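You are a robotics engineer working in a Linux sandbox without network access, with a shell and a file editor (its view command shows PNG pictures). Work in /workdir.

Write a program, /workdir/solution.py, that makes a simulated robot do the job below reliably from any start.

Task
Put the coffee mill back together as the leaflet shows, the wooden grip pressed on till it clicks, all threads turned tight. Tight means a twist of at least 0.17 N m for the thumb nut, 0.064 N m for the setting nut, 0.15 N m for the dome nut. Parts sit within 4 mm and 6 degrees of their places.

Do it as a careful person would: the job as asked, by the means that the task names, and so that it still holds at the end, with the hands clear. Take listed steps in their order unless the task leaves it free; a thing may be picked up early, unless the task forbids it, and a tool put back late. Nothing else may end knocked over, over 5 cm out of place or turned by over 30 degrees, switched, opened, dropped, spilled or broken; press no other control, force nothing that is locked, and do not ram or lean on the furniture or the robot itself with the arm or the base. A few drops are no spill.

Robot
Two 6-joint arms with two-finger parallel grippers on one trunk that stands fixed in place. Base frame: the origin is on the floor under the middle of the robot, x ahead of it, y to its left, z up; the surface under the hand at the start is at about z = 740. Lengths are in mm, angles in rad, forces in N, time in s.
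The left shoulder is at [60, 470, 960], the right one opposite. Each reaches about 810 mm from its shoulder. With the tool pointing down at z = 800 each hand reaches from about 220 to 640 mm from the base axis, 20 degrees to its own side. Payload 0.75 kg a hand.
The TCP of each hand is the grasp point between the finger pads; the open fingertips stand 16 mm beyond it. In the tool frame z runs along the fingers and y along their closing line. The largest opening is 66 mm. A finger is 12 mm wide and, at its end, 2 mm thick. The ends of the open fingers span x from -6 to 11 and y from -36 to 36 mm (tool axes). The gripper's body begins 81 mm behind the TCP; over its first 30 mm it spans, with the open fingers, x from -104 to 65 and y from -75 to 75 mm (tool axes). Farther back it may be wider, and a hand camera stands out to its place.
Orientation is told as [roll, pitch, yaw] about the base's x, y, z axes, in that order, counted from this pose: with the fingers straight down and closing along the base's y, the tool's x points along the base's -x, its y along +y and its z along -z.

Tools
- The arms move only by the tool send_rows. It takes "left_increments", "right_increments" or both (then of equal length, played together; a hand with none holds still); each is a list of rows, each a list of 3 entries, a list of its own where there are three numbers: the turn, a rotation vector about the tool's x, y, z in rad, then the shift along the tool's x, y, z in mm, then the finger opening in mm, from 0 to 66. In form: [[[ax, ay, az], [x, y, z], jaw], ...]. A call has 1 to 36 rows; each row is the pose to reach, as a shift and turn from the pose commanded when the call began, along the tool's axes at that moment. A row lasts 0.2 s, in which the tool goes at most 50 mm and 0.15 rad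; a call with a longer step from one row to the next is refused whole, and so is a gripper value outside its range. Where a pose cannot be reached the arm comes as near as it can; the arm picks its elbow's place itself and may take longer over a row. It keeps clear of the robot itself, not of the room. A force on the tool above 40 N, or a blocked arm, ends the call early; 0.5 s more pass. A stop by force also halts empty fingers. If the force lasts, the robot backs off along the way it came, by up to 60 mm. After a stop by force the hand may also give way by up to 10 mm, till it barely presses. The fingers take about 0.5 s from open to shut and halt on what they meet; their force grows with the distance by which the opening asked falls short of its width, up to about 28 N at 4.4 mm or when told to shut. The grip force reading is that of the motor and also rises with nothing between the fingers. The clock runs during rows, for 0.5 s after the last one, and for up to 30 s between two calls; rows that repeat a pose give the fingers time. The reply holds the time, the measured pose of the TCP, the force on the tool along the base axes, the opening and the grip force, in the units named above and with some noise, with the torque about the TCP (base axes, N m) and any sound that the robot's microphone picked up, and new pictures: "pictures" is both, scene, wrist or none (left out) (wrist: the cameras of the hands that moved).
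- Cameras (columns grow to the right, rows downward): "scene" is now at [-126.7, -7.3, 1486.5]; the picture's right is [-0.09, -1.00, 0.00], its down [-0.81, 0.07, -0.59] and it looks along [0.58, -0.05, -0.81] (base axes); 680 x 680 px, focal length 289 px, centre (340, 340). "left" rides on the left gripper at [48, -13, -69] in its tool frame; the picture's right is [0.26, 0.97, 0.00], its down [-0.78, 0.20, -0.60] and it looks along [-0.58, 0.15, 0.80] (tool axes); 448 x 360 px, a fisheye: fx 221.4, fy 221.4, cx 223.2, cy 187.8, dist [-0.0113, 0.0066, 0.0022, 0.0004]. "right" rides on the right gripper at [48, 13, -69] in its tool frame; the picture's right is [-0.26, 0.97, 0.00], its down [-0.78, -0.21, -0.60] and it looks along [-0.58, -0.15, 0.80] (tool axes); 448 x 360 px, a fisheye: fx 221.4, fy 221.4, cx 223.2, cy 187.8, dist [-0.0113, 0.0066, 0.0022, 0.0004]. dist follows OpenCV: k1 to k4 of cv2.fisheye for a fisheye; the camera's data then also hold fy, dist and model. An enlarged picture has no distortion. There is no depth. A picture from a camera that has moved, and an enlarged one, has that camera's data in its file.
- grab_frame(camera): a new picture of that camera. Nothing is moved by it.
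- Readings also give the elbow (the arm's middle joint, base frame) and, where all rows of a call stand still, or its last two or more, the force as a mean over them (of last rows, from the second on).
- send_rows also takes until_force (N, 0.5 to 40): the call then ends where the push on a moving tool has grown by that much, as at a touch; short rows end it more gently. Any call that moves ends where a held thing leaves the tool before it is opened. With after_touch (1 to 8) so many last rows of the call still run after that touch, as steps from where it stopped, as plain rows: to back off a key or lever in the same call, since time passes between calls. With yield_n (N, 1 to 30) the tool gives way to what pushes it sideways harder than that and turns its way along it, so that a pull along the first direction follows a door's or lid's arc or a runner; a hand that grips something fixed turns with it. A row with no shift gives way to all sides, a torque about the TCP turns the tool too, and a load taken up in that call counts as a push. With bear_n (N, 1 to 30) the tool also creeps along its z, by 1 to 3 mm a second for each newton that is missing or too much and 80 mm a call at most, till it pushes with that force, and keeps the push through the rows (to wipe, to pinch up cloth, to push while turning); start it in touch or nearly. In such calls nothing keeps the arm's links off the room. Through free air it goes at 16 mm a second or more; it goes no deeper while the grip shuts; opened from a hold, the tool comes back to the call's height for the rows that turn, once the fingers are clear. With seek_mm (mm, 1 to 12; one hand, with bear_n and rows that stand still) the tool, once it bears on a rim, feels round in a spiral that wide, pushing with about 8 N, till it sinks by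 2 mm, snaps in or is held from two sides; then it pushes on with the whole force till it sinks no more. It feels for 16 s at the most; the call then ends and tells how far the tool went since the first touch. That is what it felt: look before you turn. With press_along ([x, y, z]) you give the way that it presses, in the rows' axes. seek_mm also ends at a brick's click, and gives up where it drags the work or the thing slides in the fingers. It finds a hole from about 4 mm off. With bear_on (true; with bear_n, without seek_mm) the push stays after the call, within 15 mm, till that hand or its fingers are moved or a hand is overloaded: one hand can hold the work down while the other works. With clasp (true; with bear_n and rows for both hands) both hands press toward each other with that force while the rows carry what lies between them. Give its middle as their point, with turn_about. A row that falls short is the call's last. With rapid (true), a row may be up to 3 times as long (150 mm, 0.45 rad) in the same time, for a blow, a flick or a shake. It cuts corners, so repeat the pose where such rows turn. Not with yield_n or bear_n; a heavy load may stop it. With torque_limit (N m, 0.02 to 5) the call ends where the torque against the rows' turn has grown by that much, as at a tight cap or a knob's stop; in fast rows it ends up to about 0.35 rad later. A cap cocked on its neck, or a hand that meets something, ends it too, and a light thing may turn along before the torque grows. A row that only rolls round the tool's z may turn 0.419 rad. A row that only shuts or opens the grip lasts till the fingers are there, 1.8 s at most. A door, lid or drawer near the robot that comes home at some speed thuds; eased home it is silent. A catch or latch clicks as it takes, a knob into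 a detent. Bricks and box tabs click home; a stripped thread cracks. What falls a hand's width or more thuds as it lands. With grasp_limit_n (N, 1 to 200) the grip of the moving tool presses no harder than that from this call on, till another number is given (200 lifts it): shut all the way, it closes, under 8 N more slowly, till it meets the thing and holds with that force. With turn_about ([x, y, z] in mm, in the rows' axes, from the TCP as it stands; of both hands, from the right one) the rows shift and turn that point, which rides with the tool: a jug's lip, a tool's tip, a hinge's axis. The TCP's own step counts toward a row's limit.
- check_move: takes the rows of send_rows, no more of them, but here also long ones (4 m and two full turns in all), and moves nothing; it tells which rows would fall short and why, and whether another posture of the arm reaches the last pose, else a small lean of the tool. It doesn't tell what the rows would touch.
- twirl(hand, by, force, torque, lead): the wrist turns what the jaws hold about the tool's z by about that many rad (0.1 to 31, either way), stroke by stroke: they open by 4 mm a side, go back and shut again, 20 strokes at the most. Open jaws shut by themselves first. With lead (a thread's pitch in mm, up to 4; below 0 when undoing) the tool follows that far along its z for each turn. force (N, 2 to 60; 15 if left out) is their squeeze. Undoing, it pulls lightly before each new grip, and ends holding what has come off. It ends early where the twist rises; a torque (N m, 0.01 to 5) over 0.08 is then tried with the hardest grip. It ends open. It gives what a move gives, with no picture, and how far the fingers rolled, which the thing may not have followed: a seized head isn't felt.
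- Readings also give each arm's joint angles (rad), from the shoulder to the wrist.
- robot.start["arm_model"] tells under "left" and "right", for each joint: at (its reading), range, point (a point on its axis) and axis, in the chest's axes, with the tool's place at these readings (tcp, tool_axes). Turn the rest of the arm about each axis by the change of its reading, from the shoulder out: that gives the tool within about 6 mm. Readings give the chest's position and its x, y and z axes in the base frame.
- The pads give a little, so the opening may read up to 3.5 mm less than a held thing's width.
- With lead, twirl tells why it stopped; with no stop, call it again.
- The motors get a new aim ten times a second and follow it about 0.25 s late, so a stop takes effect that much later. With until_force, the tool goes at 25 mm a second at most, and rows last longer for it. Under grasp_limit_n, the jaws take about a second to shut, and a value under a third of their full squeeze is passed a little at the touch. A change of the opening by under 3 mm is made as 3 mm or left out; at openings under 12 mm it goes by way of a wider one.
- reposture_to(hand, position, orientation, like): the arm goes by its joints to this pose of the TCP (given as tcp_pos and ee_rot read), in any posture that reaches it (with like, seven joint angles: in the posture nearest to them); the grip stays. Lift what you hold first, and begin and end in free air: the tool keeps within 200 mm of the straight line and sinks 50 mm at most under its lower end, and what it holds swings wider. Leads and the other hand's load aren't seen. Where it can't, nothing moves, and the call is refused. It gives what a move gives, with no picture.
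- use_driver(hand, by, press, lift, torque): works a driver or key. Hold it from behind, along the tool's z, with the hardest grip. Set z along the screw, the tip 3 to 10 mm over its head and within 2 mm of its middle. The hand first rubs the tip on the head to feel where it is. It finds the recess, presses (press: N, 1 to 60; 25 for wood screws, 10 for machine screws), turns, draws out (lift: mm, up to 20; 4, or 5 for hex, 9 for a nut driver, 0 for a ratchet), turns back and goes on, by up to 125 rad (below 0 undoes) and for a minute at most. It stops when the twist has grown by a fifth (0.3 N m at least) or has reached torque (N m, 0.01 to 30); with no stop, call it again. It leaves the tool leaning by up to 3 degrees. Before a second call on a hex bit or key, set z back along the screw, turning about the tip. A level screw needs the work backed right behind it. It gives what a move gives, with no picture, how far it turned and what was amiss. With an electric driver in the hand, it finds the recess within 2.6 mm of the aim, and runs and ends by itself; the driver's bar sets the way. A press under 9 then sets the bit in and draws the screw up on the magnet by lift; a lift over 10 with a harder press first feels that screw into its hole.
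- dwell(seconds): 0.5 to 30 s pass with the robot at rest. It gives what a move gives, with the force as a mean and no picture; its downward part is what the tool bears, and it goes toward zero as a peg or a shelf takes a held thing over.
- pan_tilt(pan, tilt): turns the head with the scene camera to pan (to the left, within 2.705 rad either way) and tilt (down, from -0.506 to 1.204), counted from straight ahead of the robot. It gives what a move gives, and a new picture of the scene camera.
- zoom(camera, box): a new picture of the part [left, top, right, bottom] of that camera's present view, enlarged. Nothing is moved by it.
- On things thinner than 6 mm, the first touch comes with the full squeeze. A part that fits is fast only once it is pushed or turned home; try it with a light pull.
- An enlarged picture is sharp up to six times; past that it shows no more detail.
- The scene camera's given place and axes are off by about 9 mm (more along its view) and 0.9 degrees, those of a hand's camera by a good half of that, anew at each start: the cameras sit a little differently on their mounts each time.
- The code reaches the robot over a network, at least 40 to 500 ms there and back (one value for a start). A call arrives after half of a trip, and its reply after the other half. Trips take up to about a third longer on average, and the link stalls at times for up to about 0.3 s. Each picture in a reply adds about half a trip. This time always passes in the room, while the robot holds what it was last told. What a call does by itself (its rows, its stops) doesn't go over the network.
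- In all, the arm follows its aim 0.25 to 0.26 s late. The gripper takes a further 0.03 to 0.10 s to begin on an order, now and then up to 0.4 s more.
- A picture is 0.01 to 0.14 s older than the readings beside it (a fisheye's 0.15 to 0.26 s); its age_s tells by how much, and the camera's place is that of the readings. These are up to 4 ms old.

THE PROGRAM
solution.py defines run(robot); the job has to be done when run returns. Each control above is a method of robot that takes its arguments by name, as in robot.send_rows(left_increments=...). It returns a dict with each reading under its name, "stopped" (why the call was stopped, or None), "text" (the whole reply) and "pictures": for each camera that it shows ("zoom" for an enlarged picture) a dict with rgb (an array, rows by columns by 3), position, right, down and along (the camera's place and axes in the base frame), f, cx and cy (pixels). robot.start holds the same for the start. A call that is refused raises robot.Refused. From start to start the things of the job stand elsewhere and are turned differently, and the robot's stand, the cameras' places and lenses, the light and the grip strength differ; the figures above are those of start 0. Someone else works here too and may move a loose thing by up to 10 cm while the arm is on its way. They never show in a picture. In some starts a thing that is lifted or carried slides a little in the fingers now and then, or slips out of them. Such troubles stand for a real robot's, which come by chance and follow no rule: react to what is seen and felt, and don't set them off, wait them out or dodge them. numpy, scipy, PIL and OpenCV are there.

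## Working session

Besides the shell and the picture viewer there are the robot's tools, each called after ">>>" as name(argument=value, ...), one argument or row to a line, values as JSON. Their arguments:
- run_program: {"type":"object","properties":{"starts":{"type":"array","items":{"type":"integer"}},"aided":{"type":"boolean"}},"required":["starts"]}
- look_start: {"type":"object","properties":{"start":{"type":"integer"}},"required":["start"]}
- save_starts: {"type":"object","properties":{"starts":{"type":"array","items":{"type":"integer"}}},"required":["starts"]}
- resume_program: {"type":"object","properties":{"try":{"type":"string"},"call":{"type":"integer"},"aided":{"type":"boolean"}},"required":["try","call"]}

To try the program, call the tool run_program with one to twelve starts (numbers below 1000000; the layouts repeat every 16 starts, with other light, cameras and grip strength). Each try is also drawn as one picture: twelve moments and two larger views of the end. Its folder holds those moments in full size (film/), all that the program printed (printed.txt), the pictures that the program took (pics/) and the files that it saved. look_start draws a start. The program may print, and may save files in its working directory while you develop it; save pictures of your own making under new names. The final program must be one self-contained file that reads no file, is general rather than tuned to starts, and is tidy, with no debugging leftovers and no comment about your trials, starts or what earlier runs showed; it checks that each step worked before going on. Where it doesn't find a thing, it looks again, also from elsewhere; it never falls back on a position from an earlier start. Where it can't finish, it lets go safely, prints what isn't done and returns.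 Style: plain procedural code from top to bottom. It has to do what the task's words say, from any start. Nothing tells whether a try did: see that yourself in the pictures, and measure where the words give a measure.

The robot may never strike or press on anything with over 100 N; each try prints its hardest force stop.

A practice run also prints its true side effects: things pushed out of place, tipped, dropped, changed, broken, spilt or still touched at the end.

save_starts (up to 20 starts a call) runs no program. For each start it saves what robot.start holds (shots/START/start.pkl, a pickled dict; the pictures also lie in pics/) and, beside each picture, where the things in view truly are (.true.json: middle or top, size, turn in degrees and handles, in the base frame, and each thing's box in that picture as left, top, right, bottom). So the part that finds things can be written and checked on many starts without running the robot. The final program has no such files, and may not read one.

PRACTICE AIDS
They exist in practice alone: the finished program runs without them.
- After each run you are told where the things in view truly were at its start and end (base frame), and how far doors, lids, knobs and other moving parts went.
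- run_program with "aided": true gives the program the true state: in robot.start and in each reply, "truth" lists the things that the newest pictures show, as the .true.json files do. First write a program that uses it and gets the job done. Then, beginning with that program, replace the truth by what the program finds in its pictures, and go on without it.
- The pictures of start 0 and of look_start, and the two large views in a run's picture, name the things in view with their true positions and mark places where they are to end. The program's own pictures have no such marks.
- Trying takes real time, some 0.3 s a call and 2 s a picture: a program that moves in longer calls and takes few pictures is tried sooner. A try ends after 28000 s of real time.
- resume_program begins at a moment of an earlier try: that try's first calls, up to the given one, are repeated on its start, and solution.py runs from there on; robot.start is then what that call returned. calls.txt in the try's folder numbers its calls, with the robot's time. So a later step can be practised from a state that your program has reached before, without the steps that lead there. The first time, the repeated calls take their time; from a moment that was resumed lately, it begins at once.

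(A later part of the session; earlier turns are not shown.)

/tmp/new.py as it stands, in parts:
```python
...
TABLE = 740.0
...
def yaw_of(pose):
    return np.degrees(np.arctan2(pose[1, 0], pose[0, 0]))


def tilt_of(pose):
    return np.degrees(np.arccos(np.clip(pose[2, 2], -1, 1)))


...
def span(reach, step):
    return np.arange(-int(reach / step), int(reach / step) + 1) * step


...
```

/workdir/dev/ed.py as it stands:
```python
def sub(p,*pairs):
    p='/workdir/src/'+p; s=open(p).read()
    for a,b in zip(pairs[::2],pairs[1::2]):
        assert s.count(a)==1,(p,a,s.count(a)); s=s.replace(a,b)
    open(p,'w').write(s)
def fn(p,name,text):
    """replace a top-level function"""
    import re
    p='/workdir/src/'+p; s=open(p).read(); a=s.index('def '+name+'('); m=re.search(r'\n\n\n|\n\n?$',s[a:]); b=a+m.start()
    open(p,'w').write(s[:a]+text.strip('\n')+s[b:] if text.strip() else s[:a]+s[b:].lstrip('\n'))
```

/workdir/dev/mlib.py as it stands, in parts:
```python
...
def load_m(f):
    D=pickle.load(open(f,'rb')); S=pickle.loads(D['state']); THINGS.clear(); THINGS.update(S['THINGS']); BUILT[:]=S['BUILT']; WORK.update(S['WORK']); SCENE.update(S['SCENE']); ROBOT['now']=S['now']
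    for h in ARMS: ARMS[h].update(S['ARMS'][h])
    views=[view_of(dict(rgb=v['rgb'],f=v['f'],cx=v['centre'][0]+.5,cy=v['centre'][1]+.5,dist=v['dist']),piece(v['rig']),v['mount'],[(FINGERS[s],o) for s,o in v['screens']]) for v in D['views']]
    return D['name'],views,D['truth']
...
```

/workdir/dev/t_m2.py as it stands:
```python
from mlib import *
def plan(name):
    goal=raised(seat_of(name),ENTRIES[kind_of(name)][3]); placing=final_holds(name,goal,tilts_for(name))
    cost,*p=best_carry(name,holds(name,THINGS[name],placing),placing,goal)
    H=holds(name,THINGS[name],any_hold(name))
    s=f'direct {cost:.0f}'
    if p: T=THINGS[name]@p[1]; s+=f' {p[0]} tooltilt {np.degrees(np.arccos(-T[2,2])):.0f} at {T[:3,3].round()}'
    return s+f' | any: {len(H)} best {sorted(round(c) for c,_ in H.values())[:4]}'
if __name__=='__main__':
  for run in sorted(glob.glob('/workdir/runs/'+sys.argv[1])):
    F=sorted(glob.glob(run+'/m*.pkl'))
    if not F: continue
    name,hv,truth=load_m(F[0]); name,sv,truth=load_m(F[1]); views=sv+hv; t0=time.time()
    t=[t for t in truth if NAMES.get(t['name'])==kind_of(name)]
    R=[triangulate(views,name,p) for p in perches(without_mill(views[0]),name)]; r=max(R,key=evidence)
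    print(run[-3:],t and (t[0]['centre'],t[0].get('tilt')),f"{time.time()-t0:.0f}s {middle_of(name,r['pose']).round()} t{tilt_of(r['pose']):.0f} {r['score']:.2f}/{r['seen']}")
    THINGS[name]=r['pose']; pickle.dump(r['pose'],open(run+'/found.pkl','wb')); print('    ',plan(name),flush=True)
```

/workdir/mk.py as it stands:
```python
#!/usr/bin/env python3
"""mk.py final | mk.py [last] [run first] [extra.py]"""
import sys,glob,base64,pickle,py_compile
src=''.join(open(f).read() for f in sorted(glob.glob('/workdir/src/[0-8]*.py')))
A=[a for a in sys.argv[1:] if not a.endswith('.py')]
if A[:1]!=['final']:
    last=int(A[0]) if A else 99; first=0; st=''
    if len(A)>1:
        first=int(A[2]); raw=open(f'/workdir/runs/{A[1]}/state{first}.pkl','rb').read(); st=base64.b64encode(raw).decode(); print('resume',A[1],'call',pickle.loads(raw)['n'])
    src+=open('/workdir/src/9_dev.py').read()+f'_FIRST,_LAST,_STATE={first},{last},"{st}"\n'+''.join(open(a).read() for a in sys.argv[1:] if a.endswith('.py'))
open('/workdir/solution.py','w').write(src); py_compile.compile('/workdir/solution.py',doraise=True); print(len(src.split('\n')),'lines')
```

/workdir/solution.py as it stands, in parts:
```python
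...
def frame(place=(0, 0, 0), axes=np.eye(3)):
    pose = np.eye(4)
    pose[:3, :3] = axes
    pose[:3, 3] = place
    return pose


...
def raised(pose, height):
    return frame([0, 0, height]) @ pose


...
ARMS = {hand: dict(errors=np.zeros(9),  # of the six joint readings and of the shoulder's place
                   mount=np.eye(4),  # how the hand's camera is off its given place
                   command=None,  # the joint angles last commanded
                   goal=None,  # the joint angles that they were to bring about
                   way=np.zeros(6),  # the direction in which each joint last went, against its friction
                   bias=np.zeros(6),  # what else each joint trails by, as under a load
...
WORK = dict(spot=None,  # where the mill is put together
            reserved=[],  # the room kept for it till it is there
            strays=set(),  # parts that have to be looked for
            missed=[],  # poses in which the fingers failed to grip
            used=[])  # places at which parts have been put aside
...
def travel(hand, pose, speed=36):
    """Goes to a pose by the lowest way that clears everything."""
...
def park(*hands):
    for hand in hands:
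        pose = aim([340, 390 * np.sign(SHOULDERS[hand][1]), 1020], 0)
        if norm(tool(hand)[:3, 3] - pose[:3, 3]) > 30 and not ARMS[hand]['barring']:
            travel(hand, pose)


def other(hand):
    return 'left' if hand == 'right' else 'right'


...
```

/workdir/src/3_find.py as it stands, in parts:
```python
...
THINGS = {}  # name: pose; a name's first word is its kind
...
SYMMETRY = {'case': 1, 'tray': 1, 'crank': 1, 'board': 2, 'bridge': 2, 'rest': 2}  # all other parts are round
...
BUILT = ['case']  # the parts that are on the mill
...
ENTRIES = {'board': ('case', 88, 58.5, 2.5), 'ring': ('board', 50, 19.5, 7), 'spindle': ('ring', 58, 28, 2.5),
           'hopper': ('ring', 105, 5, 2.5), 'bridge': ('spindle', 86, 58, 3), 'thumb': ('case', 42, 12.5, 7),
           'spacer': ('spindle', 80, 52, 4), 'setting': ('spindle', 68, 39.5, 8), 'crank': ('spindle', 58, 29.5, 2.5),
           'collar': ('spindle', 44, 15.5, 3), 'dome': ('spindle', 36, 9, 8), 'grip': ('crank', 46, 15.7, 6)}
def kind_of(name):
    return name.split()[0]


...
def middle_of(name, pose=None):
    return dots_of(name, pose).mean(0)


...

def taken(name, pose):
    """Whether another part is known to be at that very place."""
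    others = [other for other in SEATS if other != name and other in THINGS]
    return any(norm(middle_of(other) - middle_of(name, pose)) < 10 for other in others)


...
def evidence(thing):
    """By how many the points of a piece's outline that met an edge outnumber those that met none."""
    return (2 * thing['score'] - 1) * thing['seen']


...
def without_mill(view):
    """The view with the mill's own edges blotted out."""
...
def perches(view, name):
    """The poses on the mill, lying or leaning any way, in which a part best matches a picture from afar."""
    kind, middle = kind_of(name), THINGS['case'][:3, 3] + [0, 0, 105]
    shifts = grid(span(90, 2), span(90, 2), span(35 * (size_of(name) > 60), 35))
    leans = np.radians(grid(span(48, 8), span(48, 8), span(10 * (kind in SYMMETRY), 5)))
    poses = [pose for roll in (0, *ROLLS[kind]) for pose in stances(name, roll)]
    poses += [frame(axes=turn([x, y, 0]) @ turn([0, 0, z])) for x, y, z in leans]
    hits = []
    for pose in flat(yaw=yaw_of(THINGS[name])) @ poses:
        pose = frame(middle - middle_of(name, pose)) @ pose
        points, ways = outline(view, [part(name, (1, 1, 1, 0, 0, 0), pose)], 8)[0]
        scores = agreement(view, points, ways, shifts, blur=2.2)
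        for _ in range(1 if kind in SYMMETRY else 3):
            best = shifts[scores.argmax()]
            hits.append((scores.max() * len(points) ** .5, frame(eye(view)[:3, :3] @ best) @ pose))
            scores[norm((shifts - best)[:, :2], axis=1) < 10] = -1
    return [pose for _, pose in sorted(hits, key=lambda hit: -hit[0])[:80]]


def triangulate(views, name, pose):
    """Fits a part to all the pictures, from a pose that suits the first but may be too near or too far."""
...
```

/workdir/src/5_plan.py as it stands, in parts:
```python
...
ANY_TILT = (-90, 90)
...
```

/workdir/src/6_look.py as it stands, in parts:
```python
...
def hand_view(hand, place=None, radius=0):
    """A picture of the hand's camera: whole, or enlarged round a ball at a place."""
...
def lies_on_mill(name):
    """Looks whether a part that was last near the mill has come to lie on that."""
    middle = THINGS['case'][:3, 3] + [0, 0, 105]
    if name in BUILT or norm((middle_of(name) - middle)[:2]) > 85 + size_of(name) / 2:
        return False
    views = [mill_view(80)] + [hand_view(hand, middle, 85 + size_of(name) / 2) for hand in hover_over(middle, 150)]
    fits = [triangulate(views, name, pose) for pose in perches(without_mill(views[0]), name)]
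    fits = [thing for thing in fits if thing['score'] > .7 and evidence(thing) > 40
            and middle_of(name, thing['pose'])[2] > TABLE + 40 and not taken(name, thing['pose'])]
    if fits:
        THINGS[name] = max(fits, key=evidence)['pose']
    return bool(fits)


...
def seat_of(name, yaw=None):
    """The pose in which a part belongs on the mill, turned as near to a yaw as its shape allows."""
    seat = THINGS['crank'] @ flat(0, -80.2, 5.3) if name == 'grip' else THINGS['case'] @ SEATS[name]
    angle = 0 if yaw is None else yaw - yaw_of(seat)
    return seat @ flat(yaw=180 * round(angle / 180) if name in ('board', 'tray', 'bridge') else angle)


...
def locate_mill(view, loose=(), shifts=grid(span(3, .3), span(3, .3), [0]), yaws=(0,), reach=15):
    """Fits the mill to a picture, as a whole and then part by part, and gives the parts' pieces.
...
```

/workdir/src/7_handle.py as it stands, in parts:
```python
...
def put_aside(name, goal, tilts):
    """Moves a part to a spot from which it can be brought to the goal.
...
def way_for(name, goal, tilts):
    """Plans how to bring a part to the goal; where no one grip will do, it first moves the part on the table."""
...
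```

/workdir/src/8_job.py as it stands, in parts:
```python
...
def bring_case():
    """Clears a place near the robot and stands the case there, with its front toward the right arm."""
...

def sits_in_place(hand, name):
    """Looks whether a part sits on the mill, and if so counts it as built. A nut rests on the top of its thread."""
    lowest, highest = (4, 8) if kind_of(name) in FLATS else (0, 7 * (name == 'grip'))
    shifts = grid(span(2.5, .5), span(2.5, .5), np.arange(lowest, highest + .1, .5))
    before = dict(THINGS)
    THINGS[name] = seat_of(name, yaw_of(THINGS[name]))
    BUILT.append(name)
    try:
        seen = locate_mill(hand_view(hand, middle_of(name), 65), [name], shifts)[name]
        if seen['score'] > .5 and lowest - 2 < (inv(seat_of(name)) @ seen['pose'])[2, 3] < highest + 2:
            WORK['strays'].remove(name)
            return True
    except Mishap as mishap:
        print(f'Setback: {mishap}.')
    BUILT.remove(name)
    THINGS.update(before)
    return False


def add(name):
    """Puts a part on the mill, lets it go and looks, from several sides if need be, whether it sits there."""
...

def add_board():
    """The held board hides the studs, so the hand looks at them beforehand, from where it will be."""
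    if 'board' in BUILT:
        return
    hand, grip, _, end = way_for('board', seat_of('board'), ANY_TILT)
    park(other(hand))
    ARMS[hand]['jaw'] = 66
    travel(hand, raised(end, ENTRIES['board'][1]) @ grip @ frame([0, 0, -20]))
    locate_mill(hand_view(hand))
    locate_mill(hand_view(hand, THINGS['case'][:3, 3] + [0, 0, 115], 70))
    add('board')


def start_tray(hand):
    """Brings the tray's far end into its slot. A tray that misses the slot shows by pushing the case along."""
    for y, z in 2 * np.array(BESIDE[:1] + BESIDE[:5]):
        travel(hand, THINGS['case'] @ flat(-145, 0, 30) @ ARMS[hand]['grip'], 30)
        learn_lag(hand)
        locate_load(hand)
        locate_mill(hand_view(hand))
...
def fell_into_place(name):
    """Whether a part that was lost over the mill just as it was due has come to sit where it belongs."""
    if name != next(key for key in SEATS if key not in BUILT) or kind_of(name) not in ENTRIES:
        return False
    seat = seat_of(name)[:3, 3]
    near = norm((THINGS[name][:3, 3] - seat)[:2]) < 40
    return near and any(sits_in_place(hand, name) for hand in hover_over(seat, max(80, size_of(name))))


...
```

```bash
cd /workdir && cat > /tmp/e.py <<'E'
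exec(open('/workdir/dev/ed.py').read())
sub('3_find.py','def taken(name, pose):','def taken(name, pose, reach=10):','middle_of(name, pose)) < 10 for other in others)','middle_of(name, pose)) < reach for other in others)',
    "span(48, 8), span(48, 8), span(10 * (kind in SYMMETRY), 5)","span(64, 8), span(64, 8), span(10 * (kind in SYMMETRY), 5)")
sub('6_look.py',"not taken(name, thing['pose'])]","not taken(name, thing['pose'], 5)]")
sub('8_job.py',"def sits_in_place(hand, name):","def sits_in_place(hand, name, good=.5):","if seen['score'] > .5 and lowest - 2","if seen['score'] > good and lowest - 2",
"""    seat = seat_of(name)[:3, 3]
""","""    seat, good = seat_of(name)[:3, 3], .5 if name == 'crank' else .72
""","any(sits_in_place(hand, name) for hand in hover_over","any(sits_in_place(hand, name, good) for hand in hover_over",
"""    hand, grip, _, end = way_for('board', seat_of('board'), ANY_TILT)
""","""    if middle_of('board')[2] > TABLE + 40:
        put_aside('board', seat_of('board'), ANY_TILT)
    hand, grip, _, end = way_for('board', seat_of('board'), ANY_TILT)
""")
E
python3 /tmp/e.py; cat > /tmp/t1.py <<'E'
import sys; sys.path.insert(0,'/workdir/dev')
from t_m2 import *
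for f in ['runs/071_start16/m0158_board.pkl','runs/071_start6/m0297_ring.pkl','runs/071_start6/m0137_board.pkl']:
    name,views,truth=load_m('/workdir/'+f); t0=time.time()
    print(f,[(t['centre'],t.get('tilt'),t['yaw']) for t in truth if NAMES.get(t['name'])==kind_of(name)], THINGS['case'][:3,3], yaw_of(THINGS[name]))
    R=[triangulate(views,name,p) for p in perches(without_mill(views[0]),name)]; R.sort(key=lambda r:-evidence(r))
    for r in R[:2]: print(f"{time.time()-t0:.0f}s {middle_of(name,r['pose']).round()} t{tilt_of(r['pose']):.0f} {r['score']:.2f}/{r['seen']}")
    THINGS[name]=R[0]['pose']; print(plan(name))
E
python3 /tmp/t1.py; sed -n '/DROP board/,/ring/p' runs/071_start6/log.txt | cut -c1-200 | head -40
```

```text
runs/071_start16/m0158_board.pkl [([332.0, -22.0, 796.0], 61, -150.0)] [261.92  47.18 739.06] -93.9061381172137
54s [211.  34. 785.] t64 0.57/310
54s [284.  54. 756.] t23 0.51/188
direct 3252 right tooltilt 73 at [209.  27. 829.] | any: 71 best [2603, 2604, 2655, 2656]
runs/071_start6/m0297_ring.pkl [([256.0, 3.0, 837.0], 42, -52.0)] [262.76   4.28 740.37] 19.812064367334763
9s [258.   3. 837.] t42 0.94/332
9s [259.   3. 837.] t42 0.94/329
direct 104 right tooltilt 18 at [272.   4. 855.] | any: 100 best [27, 28, 30, 30]
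runs/071_start6/m0137_board.pkl [([267.0, -118.0, 749.0], 5, -175.0)] [262.8    2.48 740.21] -85.12527575806423
50s [265.   5. 783.] t21 0.69/310
50s [253.   5. 768.] t27 0.58/276
direct 2671 left tooltilt 27 at [300.   6. 812.] | any: 67 best [2501, 2506, 2507, 2510]
[121 205s] DROP board far 8 up 21 -> [   4. -120.    9.] tilt 5 dyaw 0
[129 218s] mill [ 1.4  1.5 -0.4 -0.1 -0.2  0.1] cas 0.89/91 boa 0.16/340
[129 218s]    . case [264.2   3.9 739.8] y95 ERR[ 2.9  1.1 -0.2] dy0.0 t0.2/0
[129 218s]    . board [264.1   3.5 824.8] y-84 ERR[ -2.9 121.5  79.5] dy0.6 t0.2/5
[131 225s] mill [ 0.2  1.5  0.9 -0.   0.1  0.1] cas 0.76/105 boa 0.23/307
[131 225s]    . case [263.    4.  741.1] y95 ERR[2.2 1.  1.1] dy0.0 t0.1/0
[131 225s]    . board [265.2   4.  826.1] y-85 ERR[ -1.8 122.   80.8] dy0.0 t0.1/5
[137 245s] ONMILL False board [271.2   5.4 740. ] y-85 ERR[  4.2 123.4  -5.3] dy-0.1 t0.0/5 | [265.   5. 783.] t21 0.69/310; [253.   5. 768.] t27 0.58/276; [266.   7. 775.] t50 0.58/254
[141 281s] SEARCH 3 2 0.65 board [ 271.3 -118.3  740. ] y-85 ERR[ 4.3 -0.3 -5.3] dy0.2 t0.0/5
[144 289s] locate right True 0.77/70 moved [0.7 0.2 0.4] crank [ 362.9 -158.8  750.3] y35 ERR[ 3.4  1.  -0.2] dy0.9 t0.0/0
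[145 289s] locate right True 0.75/71 moved [ 1.  -0.   0.4] rest 2 [ 408.  -176.6  740.4] y34.7 t0.0
[148 296s] locate right True 0.72/301 moved [-0.1  0.9 -0.4] crank [ 362.8 -157.9  749.9] y35 ERR[ 3.1  1.8 -0.6] dy0.6 t0.0/0
[149 296s] locate right True 0.82/300 moved [-0.1  1.1 -0.9] rest 2 [ 407.9 -175.5  739.5] y34.6 t0.0
[149 296s] EXAMINE True board [ 269.4 -117.6  745.2] y-85 ERR[ 2.4  0.1 -0.1] dy0.3 t4.5/5 | 4:204+202 4:176+168 0:137+52 0:135+47 0:47+134
[149 296s] ======== step 2 top board cpu 56
[151 304s] mill [-0.5  1.7  0.4  0.1  0.2  0. ] cas 0.67/431
[151 304s]    . case [262.3   4.1 740.6] y95 ERR[1.5 1.  0.6] dy-0.0 t0.2/0
[152 304s] mill [ 0.6  0.1 -0.1  0.  -0.2 -0. ] cas 0.66/723
[152 304s]    . case [262.9   4.3 740.5] y95 ERR[1.9 1.1 0.6] dy-0.1 t0.1/0
[154 308s] locate right True 0.95/149 moved [-0.   0.7  0.3] board [ 269.3 -116.9  745.5] y-85 ERR[2.4 0.8 0.2] dy0.4 t5.0/5
[162 316s] glide True -1.2 at0 [-0.9 -1.  -0. ] end [-0.9 -1.  -0.   2.1]
[166 320s] take right board [ 276.7 -158.1  758.8] az5/t1 miss [-1.5  0.8  0.6 -0.7 -0.5 -0.1] w 40.0
[169 326s] load 0.90/117 [ 1.5  0.2 -0.7  1.4  0.9  0.2] board [260.1   2.2 912.8] y-85 ERR[2.2 1.3 0.5] dy-0.0 t2.0/2
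[186 341s] glide True 4 at0 [ 0.1 -0.3 -0.2] end [-0.1 -0.4 -4.3  1.6]
[212 361s] glide True 56.0 at0 [  0.2   0.3 -30.1] end [ -0.5   0.1 -56.6   1.6]
[212 361s] let_go [269.2 -37.  844.3] az5/t1 w 40.0
[216 367s] mill [ 0.1  0.3 -0.4 -0.2  0.   0.2] cas 0.68/36 boa 0.91/250
[216 367s]    . case [263.    4.6 740.1] y95 ERR[2.  0.6 0.2] dy0.2 t0.1/0
[216 367s]    . board [262.2   3.9 825.1] y-85 ERR[ 2.2  0.9 -0.2] dy0.8 t0.1/0
[216 367s] ======== step 3 tray cpu 58
[218 371s] locate right True 0.88/410 moved [0.6 2.3 0.5] tray [463.1  32.5 740.6] y7 ERR[0.5 3.4 0.2] dy1.1 t0.0/0
[225 380s] glide True -1.2 at0 [ 0.3 -0.4  0.2] end [ 0.3 -0.4  0.2  1.8]
[226 381s] take right tray [434.   28.6 774.7] az7/t35 miss [-0.7 -0.2 -0.   0.2  0.1  0.2] w 55.9
[230 395s] load 0.88/371 [ 1.   0.9  0.4  0.2 -0.1  0.8] tray [ 275.7 -141.7  769.3] y94 ERR[ 1.8 -0.2 -0.1] dy0.3 t0.3/0
[231 395s] mill [-0.5  1.2 -0.5 -0.3 -0.2 -0.2] cas 0.82/160 boa 0.94/110
[231 395s]    . case [262.5   5.8 739.7] y95 ERR[ 1.3  2.2 -0.3] dy-0.0 t0.4/0
[231 395s]    . board [262.    6.2 824.4] y-85 ERR[ 2.   3.2 -0.9] dy0.8 t0.3/0
[236 403s] mill [ 0.1 -1.   0.6  0.4  0.   0.1] cas 0.69/206 boa 0.89/80
[236 403s]    . case [262.6   4.8 740.3] y95 ERR[1.4 0.8 0.3] dy0.1 t0.1/0
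[236 403s]    . board [262.1   5.4 825. ] y-85 ERR[ 2.1  2.4 -0.3] dy0.9 t0.2/0
```

```bash
cd /workdir && cat > /tmp/e.py <<'E'
exec(open('/workdir/dev/ed.py').read())
sub('3_find.py',"span(64, 8), span(64, 8), span(10","span(48, 8), span(48, 8), span(10")
sub('6_look.py',"thing['score'] > .7 and evidence","thing['score'] > .75 and evidence")
fn('8_job.py','add_board','''
def add_board():
    """The held board hides the studs, so the hand looks at them beforehand, from where it will be."""
    if 'board' in BUILT:
        return
    if middle_of('board')[2] > TABLE + 40:  # it has fallen onto the case
        put_aside('board', seat_of('board'), ANY_TILT)
    if norm((THINGS['case'] - WORK['spot'])[:2, 3]) > 25:
        bring_case()
    hand, grip, _, end = way_for('board', seat_of('board'), ANY_TILT)
    park(other(hand))
    ARMS[hand]['jaw'] = 66
    travel(hand, raised(end, ENTRIES['board'][1]) @ grip @ frame([0, 0, -20]))
    WORK['strays'].add('case')
    locate_mill(hand_view(hand))
    locate_mill(hand_view(hand, THINGS['case'][:3, 3] + [0, 0, 115], 70))
    WORK['strays'].remove('case')
    add('board')
''')
E
python3 /tmp/e.py; (echo "_ONLY = ('finding the parts', 'case', 'top board', 'tray', 'shutting the tray', 'burr ring'); _FAR = [0, 2, 3, 5, 8, 15, 30, 45]"; cat dev/x_mill.py) > /tmp/x_mill2.py; cp /tmp/x_mill2.py dev/x_mill2.py; ./mk.py 26 dev/x_mill2.py; python3 -c "import ast;ast.parse(open('solution.py').read())"
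```

```text
2436 lines
```

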